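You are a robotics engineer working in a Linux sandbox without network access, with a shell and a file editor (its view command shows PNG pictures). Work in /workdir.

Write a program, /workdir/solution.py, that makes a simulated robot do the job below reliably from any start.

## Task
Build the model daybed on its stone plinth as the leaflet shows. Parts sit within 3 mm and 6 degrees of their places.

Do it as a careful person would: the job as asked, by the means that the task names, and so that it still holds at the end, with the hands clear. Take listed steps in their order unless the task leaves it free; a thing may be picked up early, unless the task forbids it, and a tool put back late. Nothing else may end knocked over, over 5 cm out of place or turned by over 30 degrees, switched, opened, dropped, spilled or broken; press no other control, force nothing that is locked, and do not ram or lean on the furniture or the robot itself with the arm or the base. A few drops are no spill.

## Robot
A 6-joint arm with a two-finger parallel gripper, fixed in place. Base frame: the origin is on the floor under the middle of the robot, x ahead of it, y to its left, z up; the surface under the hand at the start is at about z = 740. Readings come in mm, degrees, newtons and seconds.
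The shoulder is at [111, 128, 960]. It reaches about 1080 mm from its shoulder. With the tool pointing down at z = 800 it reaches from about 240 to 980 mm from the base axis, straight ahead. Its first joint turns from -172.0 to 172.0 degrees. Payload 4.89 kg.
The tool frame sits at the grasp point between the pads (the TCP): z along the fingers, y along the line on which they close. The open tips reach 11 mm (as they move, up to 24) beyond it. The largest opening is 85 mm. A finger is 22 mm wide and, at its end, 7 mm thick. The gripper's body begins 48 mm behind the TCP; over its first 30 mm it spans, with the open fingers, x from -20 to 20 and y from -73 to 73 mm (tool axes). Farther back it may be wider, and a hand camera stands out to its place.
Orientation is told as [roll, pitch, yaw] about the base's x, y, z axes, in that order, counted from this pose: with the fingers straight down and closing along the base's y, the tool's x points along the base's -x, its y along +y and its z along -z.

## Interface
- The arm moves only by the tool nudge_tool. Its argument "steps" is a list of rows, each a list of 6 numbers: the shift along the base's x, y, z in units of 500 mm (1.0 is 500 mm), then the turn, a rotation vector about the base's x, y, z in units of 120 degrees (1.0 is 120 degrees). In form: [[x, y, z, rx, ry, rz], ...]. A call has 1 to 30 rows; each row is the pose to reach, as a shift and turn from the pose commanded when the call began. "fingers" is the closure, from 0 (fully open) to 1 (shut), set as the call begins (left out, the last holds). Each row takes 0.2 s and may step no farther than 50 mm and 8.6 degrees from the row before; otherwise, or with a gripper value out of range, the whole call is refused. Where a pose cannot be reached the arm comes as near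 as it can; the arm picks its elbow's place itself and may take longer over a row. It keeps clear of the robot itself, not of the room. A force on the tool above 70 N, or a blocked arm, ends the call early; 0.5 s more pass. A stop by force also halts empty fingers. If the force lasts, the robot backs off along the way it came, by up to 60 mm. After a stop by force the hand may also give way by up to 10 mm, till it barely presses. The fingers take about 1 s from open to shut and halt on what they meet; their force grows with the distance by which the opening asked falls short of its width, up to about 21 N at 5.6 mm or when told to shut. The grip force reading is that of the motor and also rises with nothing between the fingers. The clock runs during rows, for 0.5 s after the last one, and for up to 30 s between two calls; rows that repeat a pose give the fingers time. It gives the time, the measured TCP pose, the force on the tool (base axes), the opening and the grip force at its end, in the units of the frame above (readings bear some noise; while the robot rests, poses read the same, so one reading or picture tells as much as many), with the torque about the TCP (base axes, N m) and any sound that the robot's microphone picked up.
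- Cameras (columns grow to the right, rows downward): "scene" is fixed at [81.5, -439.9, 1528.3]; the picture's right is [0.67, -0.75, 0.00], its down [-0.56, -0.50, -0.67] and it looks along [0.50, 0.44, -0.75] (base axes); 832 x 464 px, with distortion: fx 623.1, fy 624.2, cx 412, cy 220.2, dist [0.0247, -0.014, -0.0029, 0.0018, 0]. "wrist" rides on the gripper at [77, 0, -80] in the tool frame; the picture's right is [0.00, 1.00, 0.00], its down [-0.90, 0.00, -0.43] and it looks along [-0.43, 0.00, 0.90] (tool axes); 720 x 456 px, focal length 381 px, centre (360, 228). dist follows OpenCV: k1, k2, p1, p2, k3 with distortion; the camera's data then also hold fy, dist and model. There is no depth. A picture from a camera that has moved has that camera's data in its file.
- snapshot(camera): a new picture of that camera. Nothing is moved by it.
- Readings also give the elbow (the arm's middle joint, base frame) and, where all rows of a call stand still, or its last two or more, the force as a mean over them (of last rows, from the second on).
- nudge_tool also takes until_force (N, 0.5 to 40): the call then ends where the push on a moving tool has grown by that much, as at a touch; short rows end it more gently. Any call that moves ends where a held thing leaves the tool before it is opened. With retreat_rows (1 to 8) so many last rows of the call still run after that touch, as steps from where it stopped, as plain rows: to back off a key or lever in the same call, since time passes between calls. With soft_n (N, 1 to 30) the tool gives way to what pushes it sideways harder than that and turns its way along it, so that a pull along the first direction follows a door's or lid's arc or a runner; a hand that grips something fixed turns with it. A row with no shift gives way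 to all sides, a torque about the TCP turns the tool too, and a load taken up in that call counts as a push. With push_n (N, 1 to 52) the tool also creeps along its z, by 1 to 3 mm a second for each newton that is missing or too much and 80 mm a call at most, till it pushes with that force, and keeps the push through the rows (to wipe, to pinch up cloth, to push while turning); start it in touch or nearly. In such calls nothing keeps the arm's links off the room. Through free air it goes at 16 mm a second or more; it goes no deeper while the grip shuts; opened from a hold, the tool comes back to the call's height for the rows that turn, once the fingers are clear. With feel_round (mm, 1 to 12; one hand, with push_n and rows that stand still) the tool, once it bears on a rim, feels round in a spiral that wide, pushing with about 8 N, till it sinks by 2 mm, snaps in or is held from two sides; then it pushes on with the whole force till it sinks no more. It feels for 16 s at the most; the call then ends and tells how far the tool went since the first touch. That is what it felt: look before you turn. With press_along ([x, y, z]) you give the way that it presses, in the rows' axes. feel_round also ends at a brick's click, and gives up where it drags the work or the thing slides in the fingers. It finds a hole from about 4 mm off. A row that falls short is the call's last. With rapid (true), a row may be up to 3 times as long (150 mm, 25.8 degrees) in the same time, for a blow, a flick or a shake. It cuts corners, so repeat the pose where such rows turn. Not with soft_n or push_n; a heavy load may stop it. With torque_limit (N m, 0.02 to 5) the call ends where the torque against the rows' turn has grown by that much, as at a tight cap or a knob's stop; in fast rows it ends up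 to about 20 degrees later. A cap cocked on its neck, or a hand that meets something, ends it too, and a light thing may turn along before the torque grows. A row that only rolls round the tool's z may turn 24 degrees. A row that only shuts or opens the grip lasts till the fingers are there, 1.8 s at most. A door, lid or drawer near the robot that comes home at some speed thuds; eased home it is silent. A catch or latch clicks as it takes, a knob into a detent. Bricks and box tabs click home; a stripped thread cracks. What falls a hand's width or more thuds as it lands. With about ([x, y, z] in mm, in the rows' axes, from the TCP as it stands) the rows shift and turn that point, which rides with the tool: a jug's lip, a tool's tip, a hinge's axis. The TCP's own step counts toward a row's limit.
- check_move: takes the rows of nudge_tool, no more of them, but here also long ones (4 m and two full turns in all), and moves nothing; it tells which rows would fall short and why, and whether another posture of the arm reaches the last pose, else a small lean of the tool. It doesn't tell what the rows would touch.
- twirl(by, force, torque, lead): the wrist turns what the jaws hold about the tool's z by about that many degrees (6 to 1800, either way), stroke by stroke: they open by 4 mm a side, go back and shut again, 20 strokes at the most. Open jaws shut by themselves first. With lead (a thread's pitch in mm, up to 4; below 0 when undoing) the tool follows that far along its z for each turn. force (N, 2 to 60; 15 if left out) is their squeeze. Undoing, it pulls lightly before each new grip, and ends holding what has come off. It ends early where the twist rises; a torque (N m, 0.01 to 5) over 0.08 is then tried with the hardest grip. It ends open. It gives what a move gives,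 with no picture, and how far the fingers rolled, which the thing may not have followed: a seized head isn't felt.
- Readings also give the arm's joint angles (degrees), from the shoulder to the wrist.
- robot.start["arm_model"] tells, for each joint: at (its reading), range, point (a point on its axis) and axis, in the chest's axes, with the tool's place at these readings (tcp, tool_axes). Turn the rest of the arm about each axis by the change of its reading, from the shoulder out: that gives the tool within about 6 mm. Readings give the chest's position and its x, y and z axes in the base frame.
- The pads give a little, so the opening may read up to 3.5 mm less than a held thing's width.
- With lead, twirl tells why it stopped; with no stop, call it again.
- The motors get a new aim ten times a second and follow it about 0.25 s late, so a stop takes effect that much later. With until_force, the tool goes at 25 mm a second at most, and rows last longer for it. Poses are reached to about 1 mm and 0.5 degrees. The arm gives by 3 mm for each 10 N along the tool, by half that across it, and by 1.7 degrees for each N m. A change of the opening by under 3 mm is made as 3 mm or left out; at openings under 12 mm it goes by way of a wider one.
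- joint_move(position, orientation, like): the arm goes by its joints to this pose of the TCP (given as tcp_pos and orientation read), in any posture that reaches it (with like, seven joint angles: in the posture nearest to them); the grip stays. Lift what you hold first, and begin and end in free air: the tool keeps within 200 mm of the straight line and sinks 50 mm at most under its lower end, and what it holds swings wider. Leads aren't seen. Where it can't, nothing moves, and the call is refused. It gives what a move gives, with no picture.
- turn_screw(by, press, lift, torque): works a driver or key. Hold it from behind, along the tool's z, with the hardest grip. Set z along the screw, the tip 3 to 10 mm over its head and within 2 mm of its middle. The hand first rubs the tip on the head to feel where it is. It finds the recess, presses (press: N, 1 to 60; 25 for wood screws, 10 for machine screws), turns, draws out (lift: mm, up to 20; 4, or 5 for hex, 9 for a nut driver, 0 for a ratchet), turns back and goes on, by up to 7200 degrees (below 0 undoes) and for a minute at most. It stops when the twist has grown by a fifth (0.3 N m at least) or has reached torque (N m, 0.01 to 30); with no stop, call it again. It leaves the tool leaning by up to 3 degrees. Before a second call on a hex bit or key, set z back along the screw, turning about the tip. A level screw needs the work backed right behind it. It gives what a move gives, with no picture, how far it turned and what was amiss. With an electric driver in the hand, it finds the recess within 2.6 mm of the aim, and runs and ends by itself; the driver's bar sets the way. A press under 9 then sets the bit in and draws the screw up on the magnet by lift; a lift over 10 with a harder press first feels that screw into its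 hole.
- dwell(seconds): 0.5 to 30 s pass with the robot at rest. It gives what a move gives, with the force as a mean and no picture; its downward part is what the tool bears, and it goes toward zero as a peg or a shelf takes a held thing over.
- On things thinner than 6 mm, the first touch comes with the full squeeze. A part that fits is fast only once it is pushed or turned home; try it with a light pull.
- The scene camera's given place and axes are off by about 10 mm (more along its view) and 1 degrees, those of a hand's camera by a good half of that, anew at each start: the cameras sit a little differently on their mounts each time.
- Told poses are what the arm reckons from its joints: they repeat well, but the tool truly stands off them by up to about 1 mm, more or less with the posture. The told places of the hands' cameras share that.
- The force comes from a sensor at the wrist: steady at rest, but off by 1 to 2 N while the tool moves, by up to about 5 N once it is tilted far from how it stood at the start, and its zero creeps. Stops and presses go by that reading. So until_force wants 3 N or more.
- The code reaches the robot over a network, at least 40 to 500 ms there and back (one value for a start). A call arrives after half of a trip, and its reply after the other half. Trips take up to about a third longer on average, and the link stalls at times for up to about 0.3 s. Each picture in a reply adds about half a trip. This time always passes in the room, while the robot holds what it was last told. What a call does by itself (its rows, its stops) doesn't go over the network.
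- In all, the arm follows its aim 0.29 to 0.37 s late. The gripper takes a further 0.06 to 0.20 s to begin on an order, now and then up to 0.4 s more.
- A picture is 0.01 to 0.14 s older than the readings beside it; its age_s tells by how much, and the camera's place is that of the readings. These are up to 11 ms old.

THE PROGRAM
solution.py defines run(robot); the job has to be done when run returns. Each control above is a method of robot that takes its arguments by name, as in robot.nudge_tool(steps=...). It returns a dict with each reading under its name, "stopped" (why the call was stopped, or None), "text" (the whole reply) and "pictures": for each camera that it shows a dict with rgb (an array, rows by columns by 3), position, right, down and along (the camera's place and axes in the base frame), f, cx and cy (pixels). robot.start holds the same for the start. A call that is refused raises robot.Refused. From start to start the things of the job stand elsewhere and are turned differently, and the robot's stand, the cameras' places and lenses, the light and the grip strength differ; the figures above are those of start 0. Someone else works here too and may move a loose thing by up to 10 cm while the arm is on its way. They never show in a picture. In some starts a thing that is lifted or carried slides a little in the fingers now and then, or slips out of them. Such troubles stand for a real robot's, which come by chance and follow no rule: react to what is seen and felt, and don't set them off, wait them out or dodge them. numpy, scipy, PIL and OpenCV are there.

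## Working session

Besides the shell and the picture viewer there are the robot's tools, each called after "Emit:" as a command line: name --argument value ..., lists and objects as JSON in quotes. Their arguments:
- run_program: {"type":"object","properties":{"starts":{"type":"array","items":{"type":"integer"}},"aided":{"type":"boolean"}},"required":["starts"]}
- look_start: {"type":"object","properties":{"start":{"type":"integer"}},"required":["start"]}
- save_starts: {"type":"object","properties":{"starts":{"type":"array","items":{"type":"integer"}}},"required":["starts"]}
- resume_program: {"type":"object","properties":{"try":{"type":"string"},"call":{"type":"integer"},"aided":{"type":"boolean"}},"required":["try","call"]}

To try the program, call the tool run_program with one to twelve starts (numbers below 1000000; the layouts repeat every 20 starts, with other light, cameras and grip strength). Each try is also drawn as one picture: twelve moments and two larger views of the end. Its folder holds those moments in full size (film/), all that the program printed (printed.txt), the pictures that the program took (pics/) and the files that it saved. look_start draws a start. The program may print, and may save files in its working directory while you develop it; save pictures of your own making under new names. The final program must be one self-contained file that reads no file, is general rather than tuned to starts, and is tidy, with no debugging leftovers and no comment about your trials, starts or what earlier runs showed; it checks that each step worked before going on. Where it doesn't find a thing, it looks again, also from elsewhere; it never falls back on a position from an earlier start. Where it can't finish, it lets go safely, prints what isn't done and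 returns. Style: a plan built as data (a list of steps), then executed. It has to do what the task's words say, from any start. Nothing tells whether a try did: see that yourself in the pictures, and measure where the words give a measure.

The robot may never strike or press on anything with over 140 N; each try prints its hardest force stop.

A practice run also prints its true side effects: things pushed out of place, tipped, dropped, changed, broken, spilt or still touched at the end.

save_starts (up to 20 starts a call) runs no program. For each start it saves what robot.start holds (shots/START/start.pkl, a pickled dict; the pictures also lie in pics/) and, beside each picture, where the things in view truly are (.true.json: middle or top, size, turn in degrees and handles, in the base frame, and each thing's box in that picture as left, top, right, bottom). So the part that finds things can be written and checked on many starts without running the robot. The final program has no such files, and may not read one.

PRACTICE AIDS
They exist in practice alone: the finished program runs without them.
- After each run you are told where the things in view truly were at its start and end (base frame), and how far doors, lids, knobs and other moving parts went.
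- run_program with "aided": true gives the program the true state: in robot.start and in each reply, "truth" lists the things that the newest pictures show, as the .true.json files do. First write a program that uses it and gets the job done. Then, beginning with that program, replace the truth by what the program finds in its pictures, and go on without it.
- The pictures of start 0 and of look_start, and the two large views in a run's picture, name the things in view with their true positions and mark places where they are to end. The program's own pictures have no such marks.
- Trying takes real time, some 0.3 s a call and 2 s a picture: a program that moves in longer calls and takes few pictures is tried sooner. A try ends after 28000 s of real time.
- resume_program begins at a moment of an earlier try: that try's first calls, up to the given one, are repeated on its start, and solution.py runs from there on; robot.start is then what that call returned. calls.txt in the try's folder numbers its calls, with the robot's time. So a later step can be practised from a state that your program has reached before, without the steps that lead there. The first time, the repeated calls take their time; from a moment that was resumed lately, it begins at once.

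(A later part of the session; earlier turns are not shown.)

Emit:
run_program --starts '[164,165,166,167,168,169,170,171,178,179]'

```text
start 164: the program ran to its end; ended at 892 s after 530 calls; force stops 0; side effects: none; picture: runs/048_start164/film.png
truly, at the start (base frame, mm): stone plinth middle [576.0, 96.0, 748.0], turned -91.0 degrees; model leg middle [475.0, -84.0, 770.0], turned -109.0 degrees; model leg middle [452.0, 41.0, 770.0], turned -37.0 degrees; model leg middle [781.0, -151.0, 773.0], turned -158.0 degrees; model leg middle [732.0, -95.0, 757.0], turned 2.0 degrees; short apron middle [778.0, -249.0, 749.0], turned 129.0 degrees; long apron middle [700.0, 83.0, 756.0], turned -90.0 degrees; short apron middle [876.0, -247.0, 751.0], turned -81.0 degrees; long apron middle [750.0, 83.0, 756.0], turned -90.0 degrees; seat frame middle [609.0, 314.0, 746.0], turned -1.0 degrees; yellow model pad middle [550.0, 415.0, 746.0], turned 3.0 degrees; red model pad middle [558.0, 484.0, 746.0], turned -2.0 degrees; model backrest middle [805.0, 83.0, 764.0], turned -90.0 degrees; model armrest middle [555.0, -166.0, 760.0], turned 0.0 degrees; model armrest middle [555.0, -212.0, 760.0], turned 0.0 degrees; model bolster middle [742.0, -59.0, 747.0], turned -89.0 degrees
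truly, at the end (base frame, mm): stone plinth middle [576.0, 96.0, 748.0], turned -91.0 degrees; model leg middle [534.0, 202.0, 776.0], turned -1.0 degrees; model leg middle [529.0, -6.0, 776.0], turned -91.0 degrees; model leg middle [619.0, -8.0, 776.0], turned 89.0 degrees; short apron middle [574.0, -8.0, 785.0], turned -1.0 degrees; long apron middle [531.0, 98.0, 785.0], turned 89.0 degrees; seat frame middle [577.0, 96.0, 802.0], turned -91.0 degrees; yellow model pad middle [557.0, 97.0, 810.0], turned 89.0 degrees; red model pad middle [596.0, 96.0, 810.0], turned 89.0 degrees; model backrest middle [624.0, 95.0, 820.0], turned 89.0 degrees; model armrest middle [573.0, 202.0, 816.0], turned -1.0 degrees; model armrest middle [570.0, -10.0, 816.0], turned -1.0 degrees; model bolster middle [575.0, 11.0, 823.0], turned 89.0 degrees; model cushion middle [576.0, 46.0, 823.0], turned 179.0 degrees; model bolster middle [578.0, 182.0, 823.0], turned -91.0 degrees; model cushion middle [578.0, 147.0, 823.0], turned 179.0 degrees
Trying again: the yellow pad is not where it was

start 165: the program ran to its end; ended at 817 s after 471 calls; force stops 0; side effects: none; picture: runs/048_start165/film.png
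truly, at the start (base frame, mm): stone plinth middle [681.0, -12.0, 748.0], turned -90.0 degrees; model leg middle [580.0, -94.0, 770.0], turned 111.0 degrees; model leg middle [740.0, -400.0, 770.0], turned 18.0 degrees; model leg middle [427.0, -62.0, 770.0], turned 172.0 degrees; model leg middle [547.0, -45.0, 770.0], turned 126.0 degrees; short apron middle [647.0, -201.0, 763.0], turned -35.0 degrees; long apron middle [800.0, -17.0, 756.0], turned -90.0 degrees; short apron middle [932.0, -386.0, 751.0], turned -98.0 degrees; long apron middle [850.0, -17.0, 756.0], turned -90.0 degrees; seat frame middle [655.0, 211.0, 746.0], turned 2.0 degrees; yellow model pad middle [887.0, 263.0, 746.0], turned 165.0 degrees; red model pad middle [660.0, 355.0, 746.0], turned 20.0 degrees; model backrest middle [905.0, -17.0, 764.0], turned -90.0 degrees; model armrest middle [655.0, -266.0, 760.0], turned 0.0 degrees; model armrest middle [655.0, -312.0, 760.0], turned 0.0 degrees; model bolster middle [512.0, -136.0, 747.0], turned -151.0 degrees
truly, at the end (base frame, mm): stone plinth middle [681.0, -12.0, 748.0], turned -90.0 degrees; model leg middle [727.0, -115.0, 776.0], turned 0.0 degrees; model leg middle [637.0, -116.0, 776.0], turned -180.0 degrees; model leg middle [635.0, 92.0, 776.0], turned -179.0 degrees; short apron middle [682.0, -116.0, 785.0], turned -180.0 degrees; seat frame middle [681.0, -11.0, 802.0], turned -90.0 degrees; yellow model pad middle [662.0, -11.0, 810.0], turned -89.0 degrees; red model pad middle [700.0, -11.0, 810.0], turned 91.0 degrees; model backrest middle [728.0, -11.0, 820.0], turned 90.0 degrees; model armrest middle [675.0, 94.0, 816.0], turned 1.0 degrees; model armrest middle [677.0, -118.0, 816.0], turned 0.0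 degrees; model bolster middle [681.0, -98.0, 823.0], turned -89.0 degrees; model cushion middle [680.0, 39.0, 823.0], turned 91.0 degrees; model bolster middle [681.0, 75.0, 823.0], turned -90.0 degrees; model cushion middle [681.0, -62.0, 823.0], turned -179.0 degrees; model table middle [680.0, -11.0, 828.0], turned 90.0 degrees

start 166: the program ran to its end; ended at 1010 s after 576 calls; force stops 0; side effects: none; picture: runs/048_start166/film.png
truly, at the start (base frame, mm): stone plinth middle [675.0, 146.0, 748.0], turned -91.0 degrees; model leg middle [757.0, -146.0, 770.0], turned 30.0 degrees; model leg middle [818.0, -177.0, 770.0], turned 78.0 degrees; model leg middle [572.0, -53.0, 770.0], turned -87.0 degrees; model leg middle [716.0, 2.0, 755.0], turned 100.0 degrees; short apron middle [865.0, -92.0, 761.0], turned -90.0 degrees; long apron middle [800.0, 133.0, 756.0], turned -90.0 degrees; short apron middle [952.0, -97.0, 753.0], turned -9.0 degrees; long apron middle [523.0, 77.0, 751.0], turned -61.0 degrees; seat frame middle [724.0, 358.0, 746.0], turned 0.0 degrees; yellow model pad middle [819.0, 463.0, 746.0], turned -3.0 degrees; red model pad middle [645.0, 542.0, 746.0], turned 0.0 degrees; model backrest middle [905.0, 133.0, 764.0], turned -90.0 degrees; model armrest middle [655.0, -116.0, 760.0], turned 0.0 degrees; model armrest middle [655.0, -162.0, 760.0], turned 0.0 degrees; model bolster middle [508.0, -165.0, 747.0], turned -149.0 degrees
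truly, at the end (base frame, mm): stone plinth middle [675.0, 146.0, 748.0], turned -91.0 degrees; model leg middle [717.0, 41.0, 776.0], turned 178.0 degrees; model leg middle [627.0, 44.0, 776.0], turned 88.0 degrees; model leg middle [633.0, 252.0, 776.0], turned 88.0 degrees; short apron middle [677.0, 251.0, 785.0], turned 178.0 degrees; short apron middle [671.0, 42.0, 785.0], turned 178.0 degrees; seat frame middle [675.0, 146.0, 802.0], turned -92.0 degrees; yellow model pad middle [656.0, 147.0, 810.0], turned 88.0 degrees; red model pad middle [693.0, 145.0, 810.0], turned -92.0 degrees; model backrest middle [722.0, 145.0, 820.0], turned -92.0 degrees; model armrest middle [667.0, 41.0, 816.0], turned -2.0 degrees; model armrest middle [674.0, 252.0, 816.0], turned -2.0 degrees; model bolster middle [678.0, 232.0, 823.0], turned -92.0 degrees; model cushion middle [674.0, 97.0, 823.0], turned 178.0 degrees; model bolster middle [673.0, 61.0, 823.0], turned -92.0 degrees; model cushion middle [676.0, 196.0, 823.0], turned 88.0 degrees
Trying again: the short apron is not in the fingers
Trying again: the armrest is not in the fingers

start 167: the program ran to its end; ended at 880 s after 528 calls; force stops 0; side effects: none; picture: runs/048_start167/film.png
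truly, at the start (base frame, mm): stone plinth middle [508.0, -461.0, 748.0], turned -135.0 degrees; model leg middle [270.0, -776.0, 770.0], turned 33.0 degrees; model leg middle [564.0, -832.0, 770.0], turned 30.0 degrees; model leg middle [304.0, -807.0, 770.0], turned 115.0 degrees; model leg middle [423.0, -399.0, 770.0], turned -43.0 degrees; short apron middle [468.0, -914.0, 751.0], turned -158.0 degrees; long apron middle [369.0, -300.0, 751.0], turned -173.0 degrees; short apron middle [433.0, -749.0, 754.0], turned 39.0 degrees; long apron middle [624.0, -578.0, 756.0], turned -135.0 degrees; seat frame middle [698.0, -359.0, 746.0], turned -45.0 degrees; yellow model pad middle [722.0, -208.0, 746.0], turned 128.0 degrees; red model pad middle [833.0, -209.0, 746.0], turned -39.0 degrees; model backrest middle [663.0, -617.0, 764.0], turned -135.0 degrees; model armrest middle [310.0, -616.0, 760.0], turned -45.0 degrees; model armrest middle [278.0, -648.0, 760.0], turned -45.0 degrees; model bolster middle [205.0, -490.0, 747.0], turned -74.0 degrees
truly, at the end (base frame, mm): stone plinth middle [508.0, -461.0, 748.0], turned -135.0 degrees; model leg middle [402.0, -502.0, 776.0], turned 45.0 degrees; model leg middle [466.0, -566.0, 776.0], turned 45.0 degrees; model leg middle [550.0, -356.0, 776.0], turned 135.0 degrees; short apron middle [434.0, -534.0, 785.0], turned -45.0 degrees; long apron middle [476.0, -429.0, 785.0], turned 45.0 degrees; seat frame middle [508.0, -461.0, 802.0], turned -135.0 degrees; yellow model pad middle [494.0, -447.0, 810.0], turned -135.0 degrees; red model pad middle [520.0, -474.0, 810.0], turned -135.0 degrees; model backrest middle [541.0, -494.0, 820.0], turned 45.0 degrees; model armrest middle [579.0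, -383.0, 816.0], turned -46.0 degrees; model armrest middle [429.0, -532.0, 816.0], turned -45.0 degrees; model bolster middle [568.0, -400.0, 823.0], turned 45.0 degrees; model cushion middle [542.0, -425.0, 823.0], turned 45.0 degrees; model bolster middle [447.0, -522.0, 823.0], turned 45.0 degrees; model cushion middle [472.0, -495.0, 823.0], turned -45.0 degrees

start 168: the program ran to its end; ended at 830 s after 530 calls; force stops 0; side effects: none; picture: runs/048_start168/film.png
truly, at the start (base frame, mm): stone plinth middle [525.0, 137.0, 748.0], turned 130.0 degrees; model leg middle [543.0, -120.0, 770.0], turned 119.0 degrees; model leg middle [694.0, 145.0, 770.0], turned -89.0 degrees; model leg middle [583.0, -208.0, 770.0], turned 55.0 degrees; model leg middle [703.0, -90.0, 770.0], turned -96.0 degrees; short apron middle [758.0, 10.0, 751.0], turned -7.0 degrees; long apron middle [800.0, 133.0, 756.0], turned -90.0 degrees; short apron middle [878.0, -81.0, 757.0], turned 129.0 degrees; long apron middle [850.0, 133.0, 756.0], turned -90.0 degrees; seat frame middle [767.0, 368.0, 746.0], turned 1.0 degrees; yellow model pad middle [697.0, 475.0, 746.0], turned -2.0 degrees; red model pad middle [697.0, 539.0, 746.0], turned -4.0 degrees; model backrest middle [905.0, 133.0, 764.0], turned -90.0 degrees; model armrest middle [655.0, -116.0, 760.0], turned 0.0 degrees; model armrest middle [655.0, -162.0, 760.0], turned 0.0 degrees; model bolster middle [783.0, -120.0, 747.0], turned -63.0 degrees
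truly, at the end (base frame, mm): stone plinth middle [525.0, 137.0, 748.0], turned 130.0 degrees; model leg middle [557.0, 28.0, 776.0], turned -140.0 degrees; model leg middle [626.0, 86.0, 776.0], turned 130.0 degrees; model leg middle [424.0, 188.0, 776.0], turned 40.0 degrees; long apron middle [490.0, 108.0, 785.0], turned -50.0 degrees; short apron middle [591.0, 57.0, 785.0], turned -140.0 degrees; seat frame middle [525.0, 137.0, 802.0], turned 130.0 degrees; yellow model pad middle [540.0, 149.0, 810.0], turned -50.0 degrees; red model pad middle [511.0, 125.0, 810.0], turned -50.0 degrees; model backrest middle [489.0, 107.0, 820.0], turned -50.0 degrees; model armrest middle [460.0, 222.0, 816.0], turned -141.0 degrees; model armrest middle [596.0, 59.0, 816.0], turned -140.0 degrees; model bolster middle [580.0, 72.0, 823.0], turned -51.0 degrees; model cushion middle [493.0, 175.0, 823.0], turned -140.0 degrees; model bolster middle [470.0, 203.0, 823.0], turned 130.0 degrees; model cushion middle [556.0, 99.0, 823.0], turned -51.0 degrees

start 169: the program ran to its end; ended at 1163 s after 659 calls; force stops 0; side effects: none; picture: runs/048_start169/film.png
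truly, at the start (base frame, mm): stone plinth middle [685.0, 33.0, 748.0], turned -90.0 degrees; model leg middle [504.0, 50.0, 770.0], turned -152.0 degrees; model leg middle [843.0, 176.0, 770.0], turned 180.0 degrees; model leg middle [548.0, -35.0, 770.0], turned 44.0 degrees; model leg middle [845.0, -107.0, 770.0], turned -86.0 degrees; short apron middle [865.0, -192.0, 761.0], turned -90.0 degrees; long apron middle [800.0, 33.0, 756.0], turned -90.0 degrees; short apron middle [952.0, -250.0, 748.0], turned -85.0 degrees; long apron middle [850.0, 33.0, 756.0], turned -90.0 degrees; seat frame middle [701.0, 261.0, 746.0], turned -2.0 degrees; yellow model pad middle [729.0, 368.0, 746.0], turned 2.0 degrees; red model pad middle [723.0, 444.0, 746.0], turned 0.0 degrees; model backrest middle [905.0, 33.0, 764.0], turned -90.0 degrees; model armrest middle [655.0, -216.0, 760.0], turned 0.0 degrees; model armrest middle [655.0, -262.0, 760.0], turned 0.0 degrees; model bolster middle [791.0, -227.0, 747.0], turned -118.0 degrees
truly, at the end (base frame, mm): stone plinth middle [685.0, 33.0, 748.0], turned -90.0 degrees; model leg middle [730.0, 137.0, 776.0], turned -179.0 degrees; model leg middle [730.0, -71.0, 776.0], turned 0.0 degrees; model leg middle [640.0, 137.0, 776.0], turned -90.0 degrees; model leg middle [640.0, -71.0, 776.0], turned 90.0 degrees; short apron middle [685.0, 137.0, 785.0], turned 180.0 degrees; long apron middle [729.0, 33.0, 785.0], turned 90.0 degrees; short apron middle [684.0, -71.0, 785.0], turned 0.0 degrees; long apron middle [640.0, 34.0, 785.0], turned 90.0 degrees; seat frame middle [696.0, 96.0, 810.0], turned -64.0 degrees; yellow model pad middle [729.0, 368.0, 746.0], turned 2.0 degrees; red model pad middle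 [723.0, 444.0, 746.0], turned 0.0 degrees; model backrest middle [905.0, 33.0, 764.0], turned -90.0 degrees; model armrest middle [655.0, -216.0, 760.0], turned 0.0 degrees; model armrest middle [655.0, -262.0, 760.0], turned 0.0 degrees; model bolster middle [791.0, -227.0, 747.0], turned -118.0 degrees
Trying again: the plinth is not where it was
Trying again: the seat frame is not in the fingers
Trying again: the plinth is not where it was
Trying again: the plinth is not where it was
Trying again: the plinth is not where it was
Trying again: the plinth is not where it was
Trying again: the plinth is not where it was
Trying again: the seat frame is not in the fingers
Trying again: the plinth is not where it was
Trying again: the plinth is not where it was
Trying again: the plinth is not where it was
Trying again: the plinth is not where it was
Trying again: the plinth is not where it was
Trying again: the plinth is not where it was
Trying again: the plinth is not where it was
Trying again: the plinth is not where it was
Giving up: the plinth is not where it was. Not put in: seat frame, yellow pad, red pad, bolster, bolster, low table, cushion, cushion, backrest, armrest, armrest

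start 170: the program ran to its end; ended at 1871 s after 1059 calls; force stops 0; side effects: none; picture: runs/048_start170/film.png
truly, at the start (base frame, mm): stone plinth middle [518.0, 143.0, 748.0], turned 178.0 degrees; model leg middle [569.0, -282.0, 770.0], turned 113.0 degrees; model leg middle [718.0, -76.0, 770.0], turned -57.0 degrees; model leg middle [536.0, 22.0, 770.0], turned 143.0 degrees; model leg middle [795.0, -138.0, 773.0], turned 68.0 degrees; short apron middle [764.0, -269.0, 751.0], turned -13.0 degrees; long apron middle [700.0, 83.0, 756.0], turned -90.0 degrees; short apron middle [732.0, -177.0, 751.0], turned -80.0 degrees; long apron middle [750.0, 83.0, 756.0], turned -90.0 degrees; seat frame middle [659.0, 289.0, 746.0], turned 1.0 degrees; yellow model pad middle [715.0, 412.0, 746.0], turned -5.0 degrees; red model pad middle [464.0, 374.0, 746.0], turned 82.0 degrees; model backrest middle [805.0, 83.0, 764.0], turned -90.0 degrees; model armrest middle [555.0, -166.0, 760.0], turned 0.0 degrees; model armrest middle [555.0, -212.0, 760.0], turned 0.0 degrees; model bolster middle [390.0, -2.0, 747.0], turned -103.0 degrees
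truly, at the end (base frame, mm): stone plinth middle [518.0, 143.0, 748.0], turned 178.0 degrees; model leg middle [416.0, 191.0, 777.0], turned 178.0 degrees; long apron middle [347.0, -409.0, 751.0], turned -28.0 degrees; short apron middle [414.0, 145.0, 790.0], turned -92.0 degrees; model armrest middle [555.0, -166.0, 760.0], turned 0.0 degrees; model armrest middle [555.0, -212.0, 760.0], turned 0.0 degrees; model bolster middle [390.0, -2.0, 747.0], turned -103.0 degrees; model cushion middle [662.0, -187.0, 747.0], turned -169.0 degrees; model cushion middle [624.0, -284.0, 747.0], turned -121.0 degrees; model table middle [379.0, -290.0, 752.0], turned 148.0 degrees; lantern post middle [507.0, -427.0, 815.0], turned -90.0 degrees; lantern post middle [507.0, -381.0, 815.0], turned -90.0 degrees; lantern post middle [507.0, -473.0, 815.0], turned -90.0 degrees; lantern post middle [553.0, -427.0, 815.0], turned -90.0 degrees; lantern post middle [553.0, -381.0, 815.0], turned -90.0 degrees; lantern post middle [553.0, -473.0, 815.0], turned -90.0 degrees
Trying again: the leg lies a little differently
Trying again: the plinth is not where it was
Trying again: the plinth is not where it was
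Trying again: the long apron does not go in
Trying again: the long apron does not go in
Trying again: the long apron does not go in
Trying again: the long apron does not go in
Trying again: the long apron does not go in
Trying again: the long apron is not in the fingers
Giving up: a part cannot be brought into a good position. Not put in: long apron, seat frame, yellow pad, red pad, bolster, bolster, low table, cushion, cushion, backrest, armrest, armrest

start 171: the program ran to its end; ended at 784 s after 480 calls; force stops 0; side effects: none; picture: runs/048_start171/film.png
truly, at the start (base frame, mm): stone plinth middle [663.0, 35.0, 748.0], turned 17.0 degrees; model leg middle [864.0, -127.0, 770.0], turned -71.0 degrees; model leg middle [812.0, -228.0, 770.0], turned -146.0 degrees; model leg middle [994.0, -231.0, 770.0], turned -110.0 degrees; model leg middle [541.0, -136.0, 770.0], turned -103.0 degrees; short apron middle [872.0, -299.0, 751.0], turned -149.0 degrees; long apron middle [850.0, 33.0, 756.0], turned -90.0 degrees; short apron middle [1069.0, -281.0, 751.0], turned 7.0 degrees; long apron middle [900.0, 33.0, 756.0], turned -90.0 degrees; seat frame middle [751.0, 256.0, 746.0], turned -6.0 degrees; yellow model pad middle [721.0, 366.0, 746.0], turned 0.0 degrees; red model pad middle [668.0, 427.0, 746.0], turned -1.0 degrees; model backrest middle [955.0, 33.0, 764.0], turned -90.0 degrees; model armrest middle [705.0, -216.0, 760.0], turned 0.0 degrees; model armrest middle [705.0, -262.0, 760.0], turned 0.0 degrees; model bolster middle [597.0, -193.0, 747.0], turned 3.0 degrees
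truly, at the end (base frame, mm): stone plinth middle [663.0, 35.0, 748.0], turned 17.0 degrees; model leg middle [776.0, 22.0, 776.0], turned 17.0 degrees; model leg middle [551.0, 48.0, 776.0], turned 16.0 degrees; model leg middle [577.0, -38.0, 776.0], turned -164.0 degrees; short apron middle [564.0, 5.0, 785.0], turned 106.0 degrees; long apron middle [677.0, -9.0, 785.0], turned 17.0 degrees; seat frame middle [664.0, 35.0, 802.0], turned 17.0 degrees; yellow model pad middle [670.0, 17.0, 810.0], turned 17.0 degrees; red model pad middle [659.0, 53.0, 810.0], turned 17.0 degrees; model backrest middle [650.0, 80.0, 820.0], turned -163.0 degrees; model armrest middle [767.0, 61.0, 816.0], turned 106.0 degrees; model armrest middle [564.0, 0.0, 816.0], turned 105.0 degrees; model bolster middle [746.0, 60.0, 823.0], turned -163.0 degrees; model cushion middle [712.0, 50.0, 823.0], turned 108.0 degrees; model bolster middle [581.0, 11.0, 823.0], turned 16.0 degrees; model cushion middle [615.0, 20.0, 823.0], turned 17.0 degrees

start 178: the program ran to its end; ended at 1961 s after 1494 calls; force stops 0; side effects: none; picture: runs/048_start178/film.png
truly, at the start (base frame, mm): stone plinth middle [467.0, -364.0, 748.0], turned -64.0 degrees; model leg middle [312.0, -587.0, 764.0], turned -35.0 degrees; model leg middle [494.0, -801.0, 773.0], turned -30.0 degrees; model leg middle [297.0, -733.0, 770.0], turned 55.0 degrees; model leg middle [249.0, -503.0, 770.0], turned 32.0 degrees; short apron middle [476.0, -747.0, 761.0], turned -135.0 degrees; long apron middle [589.0, -542.0, 756.0], turned -135.0 degrees; short apron middle [183.0, -736.0, 751.0], turned -33.0 degrees; long apron middle [624.0, -578.0, 756.0], turned -135.0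 degrees; seat frame middle [684.0, -320.0, 746.0], turned -43.0 degrees; yellow model pad middle [738.0, -217.0, 746.0], turned -46.0 degrees; red model pad middle [801.0, -178.0, 746.0], turned -43.0 degrees; model backrest middle [663.0, -617.0, 764.0], turned -135.0 degrees; model armrest middle [310.0, -616.0, 760.0], turned -45.0 degrees; model armrest middle [278.0, -648.0, 760.0], turned -45.0 degrees; model bolster middle [353.0, -803.0, 747.0], turned 72.0 degrees
truly, at the end (base frame, mm): stone plinth middle [467.0, -364.0, 748.0], turned -64.0 degrees; model leg middle [551.0, -440.0, 786.0], turned 25.0 degrees; model leg middle [469.0, -479.0, 777.0], turned -64.0 degrees; model leg middle [460.0, -253.0, 786.0], turned -155.0 degrees; model leg middle [379.0, -292.0, 777.0], turned -154.0 degrees; short apron middle [418.0, -273.0, 790.0], turned 26.0 degrees; long apron middle [423.0, -386.0, 786.0], turned -64.0 degrees; short apron middle [508.0, -460.0, 790.0], turned 25.0 degrees; long apron middle [647.0, -563.0, 765.0], turned -142.0 degrees; seat frame middle [684.0, -320.0, 746.0], turned -43.0 degrees; yellow model pad middle [738.0, -217.0, 746.0], turned -46.0 degrees; red model pad middle [801.0, -178.0, 746.0], turned -43.0 degrees; model backrest middle [663.0, -617.0, 764.0], turned -135.0 degrees; model armrest middle [310.0, -616.0, 760.0], turned -45.0 degrees; model armrest middle [278.0, -648.0, 760.0], turned -45.0 degrees; model bolster middle [353.0, -803.0, 747.0], turned 72.0 degrees
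Trying again: the long apron does not go in
Trying again: the long apron does not go in
Trying again: the long apron does not go in
Trying again: the long apron does not go in
Trying again: the long apron does not go in
Trying again: the long apron does not go in
Trying again: the long apron does not go in
Trying again: the long apron does not go in
Trying again: the long apron does not go in
Trying again: the long apron does not go in
Trying again: the long apron does not go in
Trying again: the long apron does not go in
Trying again: the long apron is not in the fingers
Trying again: the long apron does not go in
Trying again: the long apron is not in the fingers
Trying again: the long apron does not go in
Giving up: the long apron does not go in. Not put in: long apron, seat frame, yellow pad, red pad, bolster, bolster, low table, cushion, cushion, backrest, armrest, armrest

start 179: the program ran to its end; ended at 939 s after 497 calls; force stops 0; side effects: none; picture: runs/048_start179/film.png
truly, at the start (base frame, mm): stone plinth middle [628.0, 35.0, 748.0], turned -90.0 degrees; model leg middle [524.0, 99.0, 770.0], turned 155.0 degrees; model leg middle [684.0, -232.0, 770.0], turned -123.0 degrees; model leg middle [508.0, -297.0, 770.0], turned 20.0 degrees; model leg middle [512.0, -83.0, 770.0], turned -43.0 degrees; short apron middle [682.0, -345.0, 751.0], turned -6.0 degrees; long apron middle [750.0, 33.0, 756.0], turned -90.0 degrees; short apron middle [865.0, -192.0, 761.0], turned -90.0 degrees; long apron middle [800.0, 33.0, 756.0], turned -90.0 degrees; seat frame middle [555.0, 302.0, 746.0], turned 176.0 degrees; yellow model pad middle [797.0, 284.0, 746.0], turned 116.0 degrees; red model pad middle [610.0, 428.0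, 746.0], turned 11.0 degrees; model backrest middle [855.0, 33.0, 764.0], turned -90.0 degrees; model armrest middle [605.0, -216.0, 760.0], turned 0.0 degrees; model armrest middle [605.0, -262.0, 760.0], turned 0.0 degrees; model bolster middle [881.0, -324.0, 747.0], turned -112.0 degrees
truly, at the end (base frame, mm): stone plinth middle [628.0, 35.0, 748.0], turned -90.0 degrees; model leg middle [583.0, 139.0, 776.0], turned 90.0 degrees; model leg middle [674.0, -68.0, 776.0], turned 90.0 degrees; model leg middle [584.0, -69.0, 776.0], turned 90.0 degrees; short apron middle [629.0, -69.0, 785.0], turned 0.0 degrees; seat frame middle [629.0, 36.0, 802.0], turned -90.0 degrees; yellow model pad middle [609.0, 37.0, 810.0], turned -90.0 degrees; red model pad middle [647.0, 36.0, 810.0], turned 91.0 degrees; model backrest middle [676.0, 36.0, 820.0], turned -90.0 degrees; model armrest middle [624.0, -70.0, 816.0], turned 0.0 degrees; model armrest middle [624.0, 142.0, 816.0], turned 0.0 degrees; model bolster middle [628.0, -50.0, 823.0], turned -90.0 degrees; model cushion middle [629.0, 86.0, 823.0], turned 90.0 degrees; model bolster middle [627.0, 122.0, 823.0], turned -89.0 degrees; model cushion middle [629.0, -14.0, 823.0], turned 0.0 degrees; model table middle [629.0, 35.0, 828.0], turned 90.0 degrees
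Trying again: the yellow pad is not where it was
```

```bash
cd /workdir; awk '/STEP short apron/{f=1} f' runs/048_start178/log.txt | grep -v "^[a-z]" | grep -v "  held\|  miss\|stopped" | head -75 | cut -c1-170
```

```text
 212.1 #051 STEP short apron (-104.40 0 34) from [ 475. -748.  761.] cost 0.1 w18 tip[0, 0, 12] tilt 0/0 gaps 36/30 drop 0.0
 216.7 #052     confirm [ 0.48  0.07 -0.22] 0.18 0.91
 221.5 #052     took short 0.40 error [ 0.79 -0.31  0.6 ] gap 18.00 force [0.06 0.19 0.11]
 230.9 #054     model [-0.43 -0.85 -0.11] 0.17 0.87
 232.7 #055     model [ 0.08  0.02 -0.08] 0.01 0.85
 234.3 #056     model [-0.2  -0.03 -0.04] 0.02 0.87
 235.9 #057     model [ 0.07 -0.06 -0.03] 0.03 0.84
 239.1 #057     in short -0.96 force [0.5 0.  1. ] at [ 0.33 -0.49 -0.95  0.17 -0.04  0.05]
 241.8 #058     model [ 0.17 -0.47 -0.04] 0.11 0.83
 241.8 #058     inspect [ 0.11 -0.11 -0.93 -0.06  0.05 -0.06] 0.91 0.99
 241.8 #058 STEP short apron (104.40 0 34) from [ 182. -736.  751.] cost 1.9 w18 tip[-22, 0, 15] tilt 10/10 gaps 25/30 drop 0.0
 246.2 #059     confirm [ 0.76 -0.2  -0.13] 0.41 0.94
 250.6 #059     took short -0.09 error [ 0.08 -0.29  0.02] gap 18.00 force [-0.21  0.81  0.09]
 255.5 #061     model [0.43 1.22 0.01] 0.22 0.93
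 257.3 #062     model [-0.08 -0.03 -0.04] 0.01 0.97
 260.2 #062     in short 1.05 force [-0.3  1.2  4.5] at [ 0.52 -0.59  0.16 -0.15 -0.12  0.05]
 263.8 #063     model [ 0.05 -0.05 -0.06] 0.01 0.89
 263.8 #063     inspect [ 0.31  0.1  -0.43  0.09 -0.14 -0.24] 0.86 0.90
 263.8 #063 STEP long apron (0 -45.60 34) from [ 588. -543.  756.] cost 0.5 w18 tip[40, 0, 15] tilt 0/0 gaps 36/30 drop 0.0
 271.0 #064     confirm [ 0.28  0.09 -0.09] 0.03 0.88
 275.6 #064     took short -0.40 error [-0.43 -0.02 -0.3 ] gap 18.00 force [0.26 0.21 0.74]
 281.7 #066     model [ 0.19 -1.12 -0.16] 0.18 0.86
 283.6 #067     model [ 0.43  0.15 -0.06] 0.01 0.91
 285.2 #068     model [-0.11 -0.17 -0.  ] 0.00 0.89
 286.8 #069     model [-0.08  0.19 -0.06] 0.02 0.88
 288.4 #070     model [ 0.14 -0.14 -0.01] 0.04 0.87
 292.4 #070     in short 0.64 force [-0.6  0.8  5.8] at [ 0.6   0.57 -0.36 -0.25 -0.31  0.19]
 295.8 #071     model [ 0.06  0.27 -0.08] 0.11 0.75
 295.8 #071     inspect [-0.24  0.64 -0.35 -0.48 -0.2  -0.  ] 0.89 0.92
 295.8 #071 STEP long apron (0 45.60 34) from [ 626. -581.  754.] cost 1.5 w18 tip[40, 0, 15] tilt 20/0 gaps 36/30 drop 0.0
 299.6 #072     confirm [0.05 0.21 0.07] 0.11 0.74
 304.0 #072     took short 0.06 error [0.07 0.26 0.13] gap 18.40 force [ 0.91 -1.19  0.93]
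 310.1 #074     model [-0.49 -0.03  0.28] 0.13 0.65
 311.9 #075     model [-0.03  0.08  0.21] 0.02 0.63
 313.5 #076     model [0.41 0.17 0.15] 0.04 0.66
 315.1 #077     model [-0.03 -0.12  0.07] 0.04 0.66
 316.7 #078     model [ 0.1  -0.02  0.02] 0.02 0.65
 320.4 #078     in short 7.73 force [0.2 0.7 0.9] at [ 0.38 -0.66  7.86 -0.09 -0.26 -0.03]
 323.0 #080     model [-1.4  -1.72  0.41] 0.93 0.31
 324.6 #081     model [0.01 1.14 0.16] 0.01 0.44
 326.2 #082     model [0.18 0.34 0.01] 0.08 0.49
 327.8 #083     model [0.15 0.08 0.12] 0.02 0.48
 331.2 #083     in short 14.43 force [ 0.  -0.3  0.4] at [ 0.14 -0.59 14.63 -0.25 -0.12  0.17]
 334.1 #085     model [ 0.29 -0.11 -0.08] 0.22 0.49
 335.8 #086     model [0.06 0.06 0.03] 0.12 0.48
 337.4 #087     model [ 0.04 -0.01  0.02] 0.07 0.45
 339.0 #088     model [0.05 0.2  0.01] 0.05 0.47
 343.8 #088     in short 8.16 force [-0.6  0.7  1.1] at [ 1.83 -1.89  8.4  -0.21 -0.34 -0.26]
 346.4 #090     model [-0.61 -0.76  0.25] 0.44 0.43
 348.0 #091     model [ 0.07 -0.23  0.13] 0.22 0.50
 351.1 #091     in short 11.11 force [0.6 0.4 2.1] at [-1.02  2.52 10.85 -0.17  0.12  0.2 ]
 354.2 #093     model [-0.31 -0.   -0.03] 0.06 0.43
 356.2 #094     model [0.89 0.82 0.1 ] 0.68 0.42
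 357.8 #095     model [-0.14 -0.29  0.13] 0.05 0.43
 361.0 #095     in short 10.66 force [0.3 0.5 1.5] at [ 1.88  0.34 10.44 -0.03  0.08  0.36]
 364.0 #097     model [-0.02 -0.08  0.17] 0.00 0.44
 365.7 #098     model [-0.17 -0.03  0.1 ] 0.11 0.43
 368.9 #098     in short 10.45 force [0.3 0.4 2. ] at [-0.43 -0.33 10.63 -0.61 -0.31  0.35]
 370.2 #099 PRINT Trying again: the long apron does not go in
 379.6 #100     set down [0.61 0.13 1.45] [ 0.7 -0.9  1.2]
 395.0 #104   check long apron [ 626.23 -579.77  756.04] [-4.73  6.26 -1.59 17.12 10.34  0.53] 0.74
 395.0 #104   check backrest [ 662.54 -618.31  764.5 ] [ 0.23  1.18 -1.47 -0.   -0.   -0.18] 0.82
 395.0 #104   check cushion [ 464.19 -585.26  745.6 ] [ 0.04  0.97 -0.01 -0.   -0.   -0.93] 0.68
 411.3 #108     model [-1.45 -1.02 -0.07] 0.87 0.40
 411.3 #108   check seat frame [ 684.15 -320.35  746.  ] [ 0.07 -0.38 -0.38  0.    0.   -0.09] 0.96
 411.3 #108 STEP long apron (0 45.60 34) from [ 623. -577.  756.] cost 0.5 w18 tip[40, 0, 11] tilt 0/0 gaps 36/30 drop 0.0
 419.8 #109     confirm [-0.14  0.17 -0.05] 0.05 0.78
 424.4 #109     took short 0.26 error [0.43 0.01 0.46] gap 18.00 force [0.46 0.03 0.17]
 430.4 #111     model [0.94 0.29 0.19] 0.46 0.50
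 432.2 #112     model [0.23 0.18 0.12] 0.05 0.49
 434.1 #113     model [0.07 0.21 0.12] 0.06 0.49
 435.8 #114     model [-0.22  0.16  0.03] 0.02 0.48
 437.4 #115     model [ 0.03  0.33 -0.03] 0.20 0.50
 438.9 #115     in short 21.89 force [-0.5  0.1  1.7] at [ 0.43 -0.81 21.7   0.41 -0.21  0.14]
 442.0 #117     model [ 0.35 -0.34  0.04] 0.18 0.50
```

```bash
cd /workdir && sed -n '/#071 STEP/,/#083     in/p' runs/048_start178/log.txt | grep -v "^[a-z]" | grep "  held\|  miss\|in " | cut -c1-130; python3 w/rv.py 048_start178 73 78 79 80 83 106 -w 2
```

```text
 305.5 #073     held [ 0.37  0.04 -0.42  0.    0.37  0.09] 0.70 0.84 0.84
 310.1 #074     held [-0.    0.    0.38  0.    0.07 -0.  ] 0.89 0.91 0.90
 310.1 #074     miss [0.81 0.9  0.05]
 311.9 #075     held [-0.   -0.    0.29 -0.    0.1  -0.  ] 0.87 0.88 0.88
 311.9 #075     miss [0.71 1.03 0.46]
 313.5 #076     held [-0.   -0.    0.31 -0.    0.12 -0.  ] 0.90 0.90 0.90
 313.5 #076     miss [0.64 0.46 0.8 ]
 315.1 #077     held [-0.   -0.    0.31 -0.    0.13 -0.  ] 0.89 0.90 0.90
 315.1 #077     miss [0.61 0.61 0.08]
 316.7 #078     held [-0.    0.    0.32  0.    0.1   0.  ] 0.88 0.89 0.89
 316.7 #078     miss [1.44 0.55 0.84]
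 320.4 #078   !stopped stopped in row 7: the force on the tool changed by as much as was asked; the commanded pose now lies on the
 320.4 #078     in short 7.73 force [0.2 0.7 0.9] at [ 0.38 -0.66  7.86 -0.09 -0.26 -0.03]
 321.7 #079     held [0.37 0.   1.9  0.   0.31 0.16] 0.68 0.87 0.87
 323.0 #080     held [-0. -0.  0. -0. -0.  0.] 0.87 0.87 0.87
 323.0 #080     miss [3.23 3.82 0.88]
 324.6 #081     held [-0.   -0.   -0.05 -0.   -0.05 -0.  ] 0.83 0.83 0.85
 324.6 #081     miss [0.59 1.28 0.66]
 326.2 #082     held [-0.   -0.01 -0.07 -0.   -0.04 -0.01] 0.83 0.83 0.83
 326.2 #082     miss [0.6  0.22 0.38]
 327.8 #083     held [-0.   -0.   -0.04 -0.   -0.26 -0.  ] 0.82 0.82 0.85
 327.8 #083     miss [1.16 0.67 1.13]
 331.2 #083   !stopped stopped in row 5: the force on the tool changed by as much as was asked; the commanded pose now lies on the
 331.2 #083     in short 14.43 force [ 0.  -0.3  0.4] at [ 0.14 -0.59 14.63 -0.25 -0.12  0.17]
```

View /workdir/w/a.png

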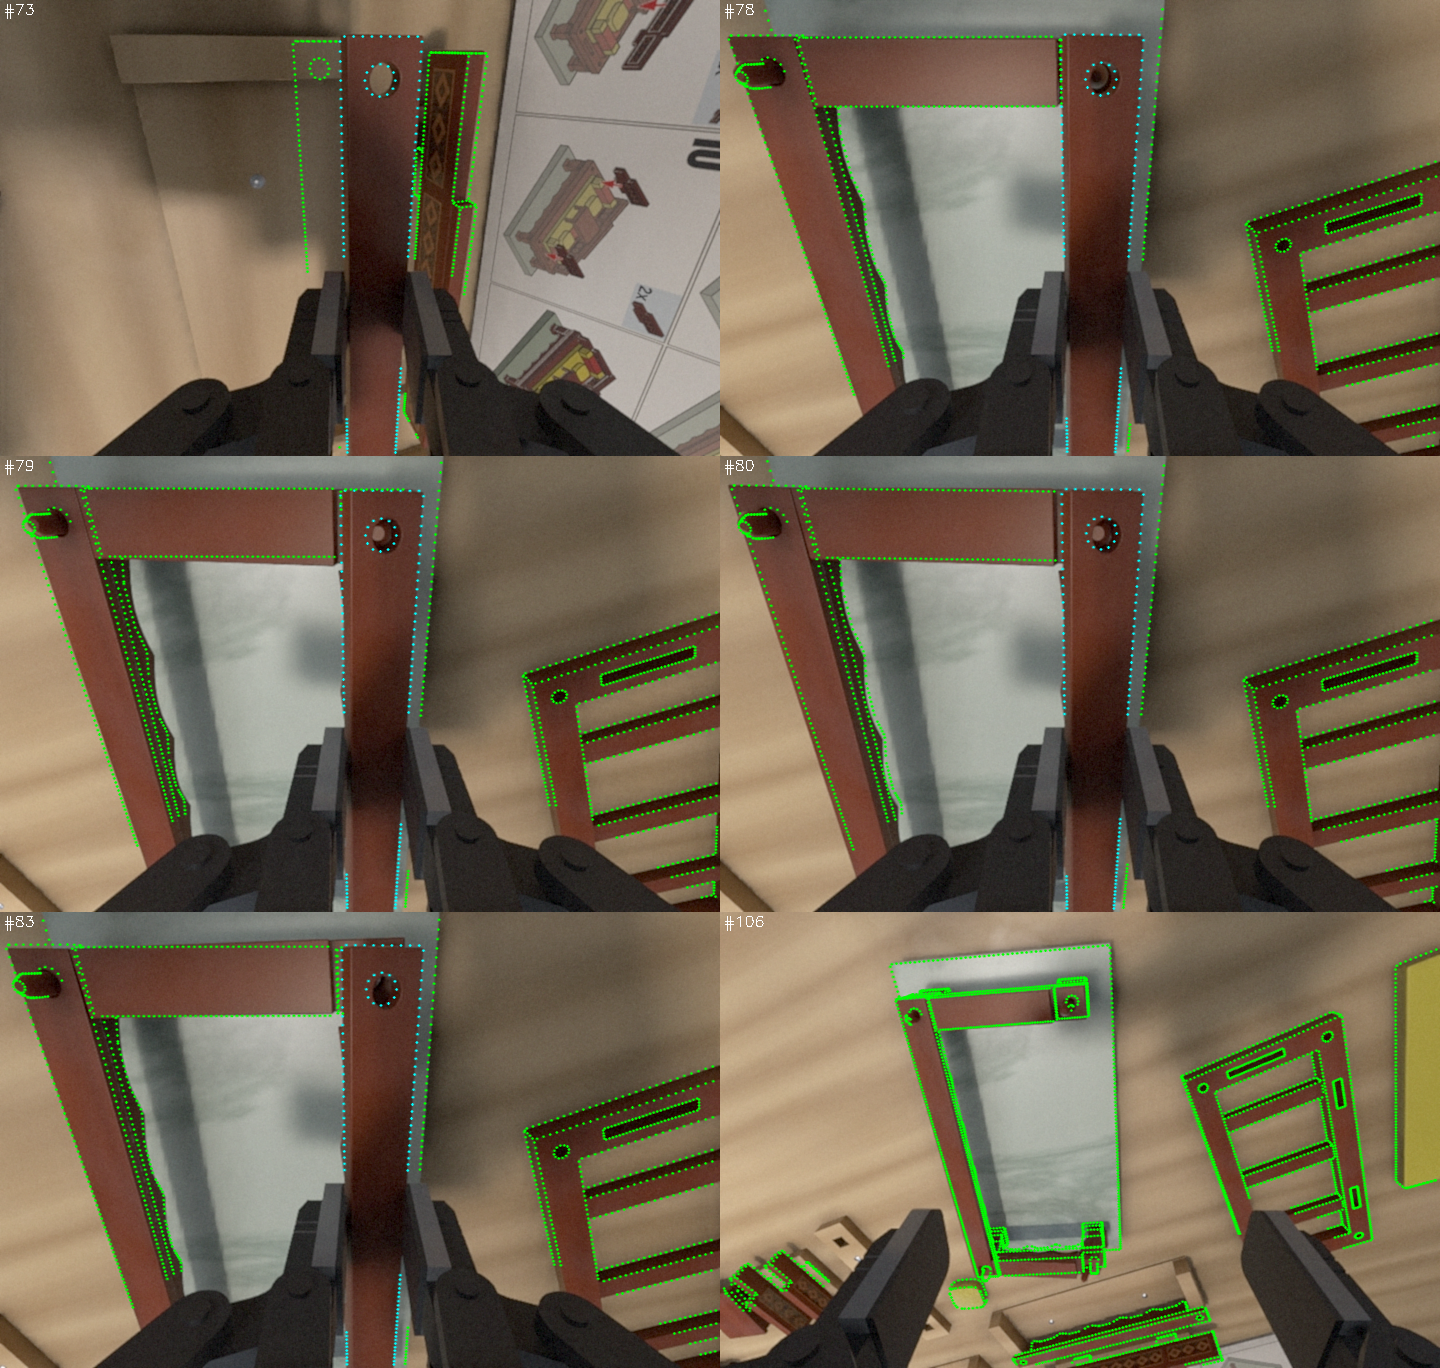

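```bash
cd /workdir && grep -n "long apron" runs/048_start178/log.txt | head -8 | cut -c1-170; echo; awk '/STEP leg/{f=1} f' runs/048_start170/log.txt | grep -v "^[a-z]" | grep "STEP\|took\| in \|inspect\|PRINT\|check leg\|check.*apron\|lost\|park\|found" | head -60 | cut -c1-170
```

```text
5:  71.6 #028   found long apron [ 588.38 -542.83  756.  ] 45 tilt 0 0.79
6:  71.6 #028   found long apron [ 626.1  -580.72  754.41] 45 tilt 20 0.69
121: 263.8 #063 STEP long apron (0 -45.60 34) from [ 588. -543.  756.] cost 0.5 w18 tip[40, 0, 15] tilt 0/0 gaps 36/30 drop 0.0
143: 295.8 #071 STEP long apron (0 45.60 34) from [ 626. -581.  754.] cost 1.5 w18 tip[40, 0, 15] tilt 20/0 gaps 36/30 drop 0.0
225: 370.2 #099 PRINT Trying again: the long apron does not go in
229: 395.0 #104   check long apron [ 626.23 -579.77  756.04] [-4.73  6.26 -1.59 17.12 10.34  0.53] 0.74
236: 411.3 #108 STEP long apron (0 45.60 34) from [ 623. -577.  756.] cost 0.5 w18 tip[40, 0, 11] tilt 0/0 gaps 36/30 drop 0.0
333: 495.6 #141 PRINT Trying again: the long apron does not go in

 199.5 #049 STEP leg (-104.00 -45.00 6) from [ 795. -142.  771.] cost 0.1 w18 tip[4, 0, 19] tilt 0/0 gaps 36/30 drop 0.0
 232.4 #050 PRINT Trying again: the leg lies a little differently
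 245.7 #054   check long apron [701.19  82.15 758.92] [-5.3  -1.35 -3.85  0.47 19.52  0.25] 0.87
 245.7 #054   found leg [534.61  21.93 770.5 ] 52 tilt 0 0.83
 245.7 #054 STEP leg (-104.00 -45.00 6) from [ 797. -139.  771.] cost 0.1 w18 tip[4, 0, 19] tilt 0/0 gaps 36/30 drop 0.0
 278.5 #055     took short -0.41 error [-0.37  0.02 -0.41] gap 17.70 force [-0.04  0.25  0.64]
 288.2 #058     in short -0.25 force [-0.5  0.2  4.7] at [ 0.14 -0.14 -1.09  0.17  0.92  0.31]
 291.9 #059     inspect [ 0.06  0.02 -0.52  0.28  0.08 -0.35] 0.79 0.83
 291.9 #059 STEP leg (-104.00 45.00 6) from [716. -77. 771.] cost 0.1 w18 tip[0, 4, 19] tilt 0/0 gaps 36/30 drop 0.0
 303.1 #060     took short 0.20 error [0.18 0.05 0.2 ] gap 18.00 force [-0.25  0.05  0.22]
 316.9 #064     in short 0.57 force [-1.6  0.8  5.9] at [-0.04 -0.05 -0.67 -0.03  0.04  0.22]
 320.6 #065     inspect [ 0.04  0.27 -0.71  0.37  0.1  -0.3 ] 0.83 0.87
 320.6 #065 STEP leg (104.00 -45.00 6) from [535.  22. 771.] cost 0.1 w18 tip[4, 0, 19] tilt 0/0 gaps 36/30 drop 0.0
 336.2 #066     took short -0.56 error [ 0.55 -0.61 -0.56] gap 18.00 force [-0.18  0.27  0.42]
 344.7 #069   !stopped stopped in row 6: the force on the tool changed by as much as was asked; the commanded pose now lies on the row's line, as far along as the tool go
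 344.7 #069     in short -0.65 force [-0.3  0.3  1. ] at [-0.16 -0.33 -0.65  0.07 -0.54 -0.12]
 348.0 #070     inspect [ 0.04 -0.54 -0.97 -0.16 -0.11 -0.07] 0.80 0.82
 348.0 #070 STEP leg (104.00 45.00 6) from [ 567. -283.  771.] cost 0.2 w18 tip[4, 0, 19] tilt 4/0 gaps 36/30 drop 0.0
 359.5 #071     took short -0.08 error [-0.66 -0.7  -0.13] gap 18.00 force [0.05 0.06 0.62]
 368.7 #074   !stopped stopped in row 6: the force on the tool changed by as much as was asked; the commanded pose now lies on the row's line, as far along as the tool go
 368.7 #074     in short -0.09 force [-0.2  0.3  1.4] at [-0.03 -0.56 -0.09  0.02 -0.32  0.06]
 371.8 #075     inspect [-0.04 -0.59 -0.97 -0.23 -0.01 -0.58] 0.74 0.81
 371.8 #075 STEP short apron (-104.40 0 34) from [ 763. -270.  751.] cost 0.1 w18 tip[0, 0, 9] tilt 0/0 gaps 36/30 drop 0.0
 381.8 #076     took short 0.31 error [-0.26 -0.06  0.31] gap 18.00 force [-0.12  0.05  0.28]
 394.9 #080     in short -1.22 force [-0.6  0.   3.4] at [ 0.15 -0.14 -1.79 -0.22 -0.    0.17]
 398.0 #081     inspect [-0.13 -0.09 -1.59  0.29  0.15 -0.19] 0.82 0.95
 398.0 #081 STEP short apron (104.40 0 34) from [ 730. -178.  754.] cost 0.2 w18 tip[10, 0, 12] tilt 0/0 gaps 36/30 drop 0.0
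 406.2 #082     took short 0.59 error [-0.7   0.36  0.59] gap 18.00 force [-0.05 -0.1   0.69]
 421.1 #087     in short -0.41 force [-0.7  0.6  4.4] at [ 0.42 -0.22 -1.32  0.01 -0.13 -0.37]
 424.9 #088     inspect [ 0.   -0.92 -1.54  0.16 -0.   -0.36] 0.80 0.95
 436.9 #092   check long apron [699.65  80.76 756.  ] [ 0.19  0.24 -0.34  0.   -0.   -0.27] 0.89
 436.9 #092   found backrest [727.04  33.75 762.44] 89 tilt 40 0.51
 500.8 #109   check long apron [699.85  81.   756.  ] [  9.23   1.83  -3.51  -0.25 -19.9   -0.09] 0.49
 500.8 #109   found seat frame [659.36 288.54 746.  ] 0 tilt 180 0.60
 500.8 #109   found red pad [462.81 374.54 746.  ] 81 tilt 0 0.52
 500.8 #109   found yellow pad [715.17 412.83 749.5 ] 175 tilt 17 0.45
 500.8 #109   found long apron [705.31  82.88 751.82] 89 tilt 20 0.49
 500.8 #109   found long apron [749.4   81.82 756.  ] 89 tilt 0 0.49
 500.8 #109   found backrest [804.82  81.02 765.41] 90 tilt 4 0.48
 500.8 #109   found low table [ 377.09 -289.39  752.  ] 58 tilt 0 0.56
 500.8 #109   found armrest [ 553.52 -165.98  760.  ] -1 tilt 0 0.59
 500.8 #109   found armrest [ 553.16 -211.93  760.  ] -1 tilt 0 0.57
 500.8 #109   found bolster [387.48  -0.39 747.25] 168 tilt 0 0.50
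 500.8 #109   found cushion [ 660.83 -186.97  745.6 ] 9 tilt 0 0.51
 500.8 #109   found cushion [ 623.28 -284.47  745.6 ] 147 tilt 0 0.51
 500.8 #109 STEP long apron (0 -45.60 34) from [749.  82. 756.] cost 0.5 w18 tip[40, 0, 15] tilt 0/0 gaps 36/30 drop 0.0
 538.4 #110     took short -0.36 error [-0.04  0.41 -0.37] gap 18.00 force [-0.53  0.39  0.46]
 557.1 #116   !stopped stopped in row 8: the force on the tool changed by as much as was asked; the commanded pose now lies on the row's line, as far along as the tool go
 557.1 #116     in short 1.09 force [-0.7 -0.1  1.4] at [ 0.42 -0.51  1.24  0.09 -0.3  -0.12]
 560.4 #117     inspect [-0.49 -0.14  0.22 -0.03 -0.51 -0.14] 0.79 0.86
 560.4 #117 STEP long apron (0 45.60 34) from [705.  83. 752.] cost 1.5 w18 tip[-40, 0, 11] tilt 20/0 gaps 36/30 drop 0.0
 570.8 #118     took short -0.13 error [-0.09  0.03 -0.13] gap 18.40 force [-0.52 -0.17 -0.02]
 586.1 #123   !stopped stopped in row 7: the force on the tool changed by as much as was asked; the commanded pose now lies on the row's line, as far along as the tool go
 586.1 #123     in short 7.64 force [-0.5 -0.7  0.1] at [ 0.33 -0.05  7.88 -0.   -0.34  0.06]
 598.2 #128   !stopped stopped in row 4: the force on the tool changed by as much as was asked; the commanded pose now lies on the row's line, as far along as the tool go
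 598.2 #128     in short 16.78 force [0.1 0.1 1.9] at [ 0.29 -0.58 16.84 -0.19 -0.08 -0.21]
 603.8 #131 PRINT Trying again: the plinth is not where it was
 635.1 #136   check long apron [708.68  82.45 746.45] [-11.53   1.     8.93   5.3   18.57   0.55] 0.79
 649.6 #138 STEP long apron (0 45.60 34) from [701.  82. 756.] cost 0.5 w18 tip[40, 0, 11] tilt 0/0 gaps 36/30 drop 0.0
 660.7 #139     took short 0.10 error [-0.49  0.09  0.2 ] gap 18.00 force [-0.35  0.4   0.41]
```

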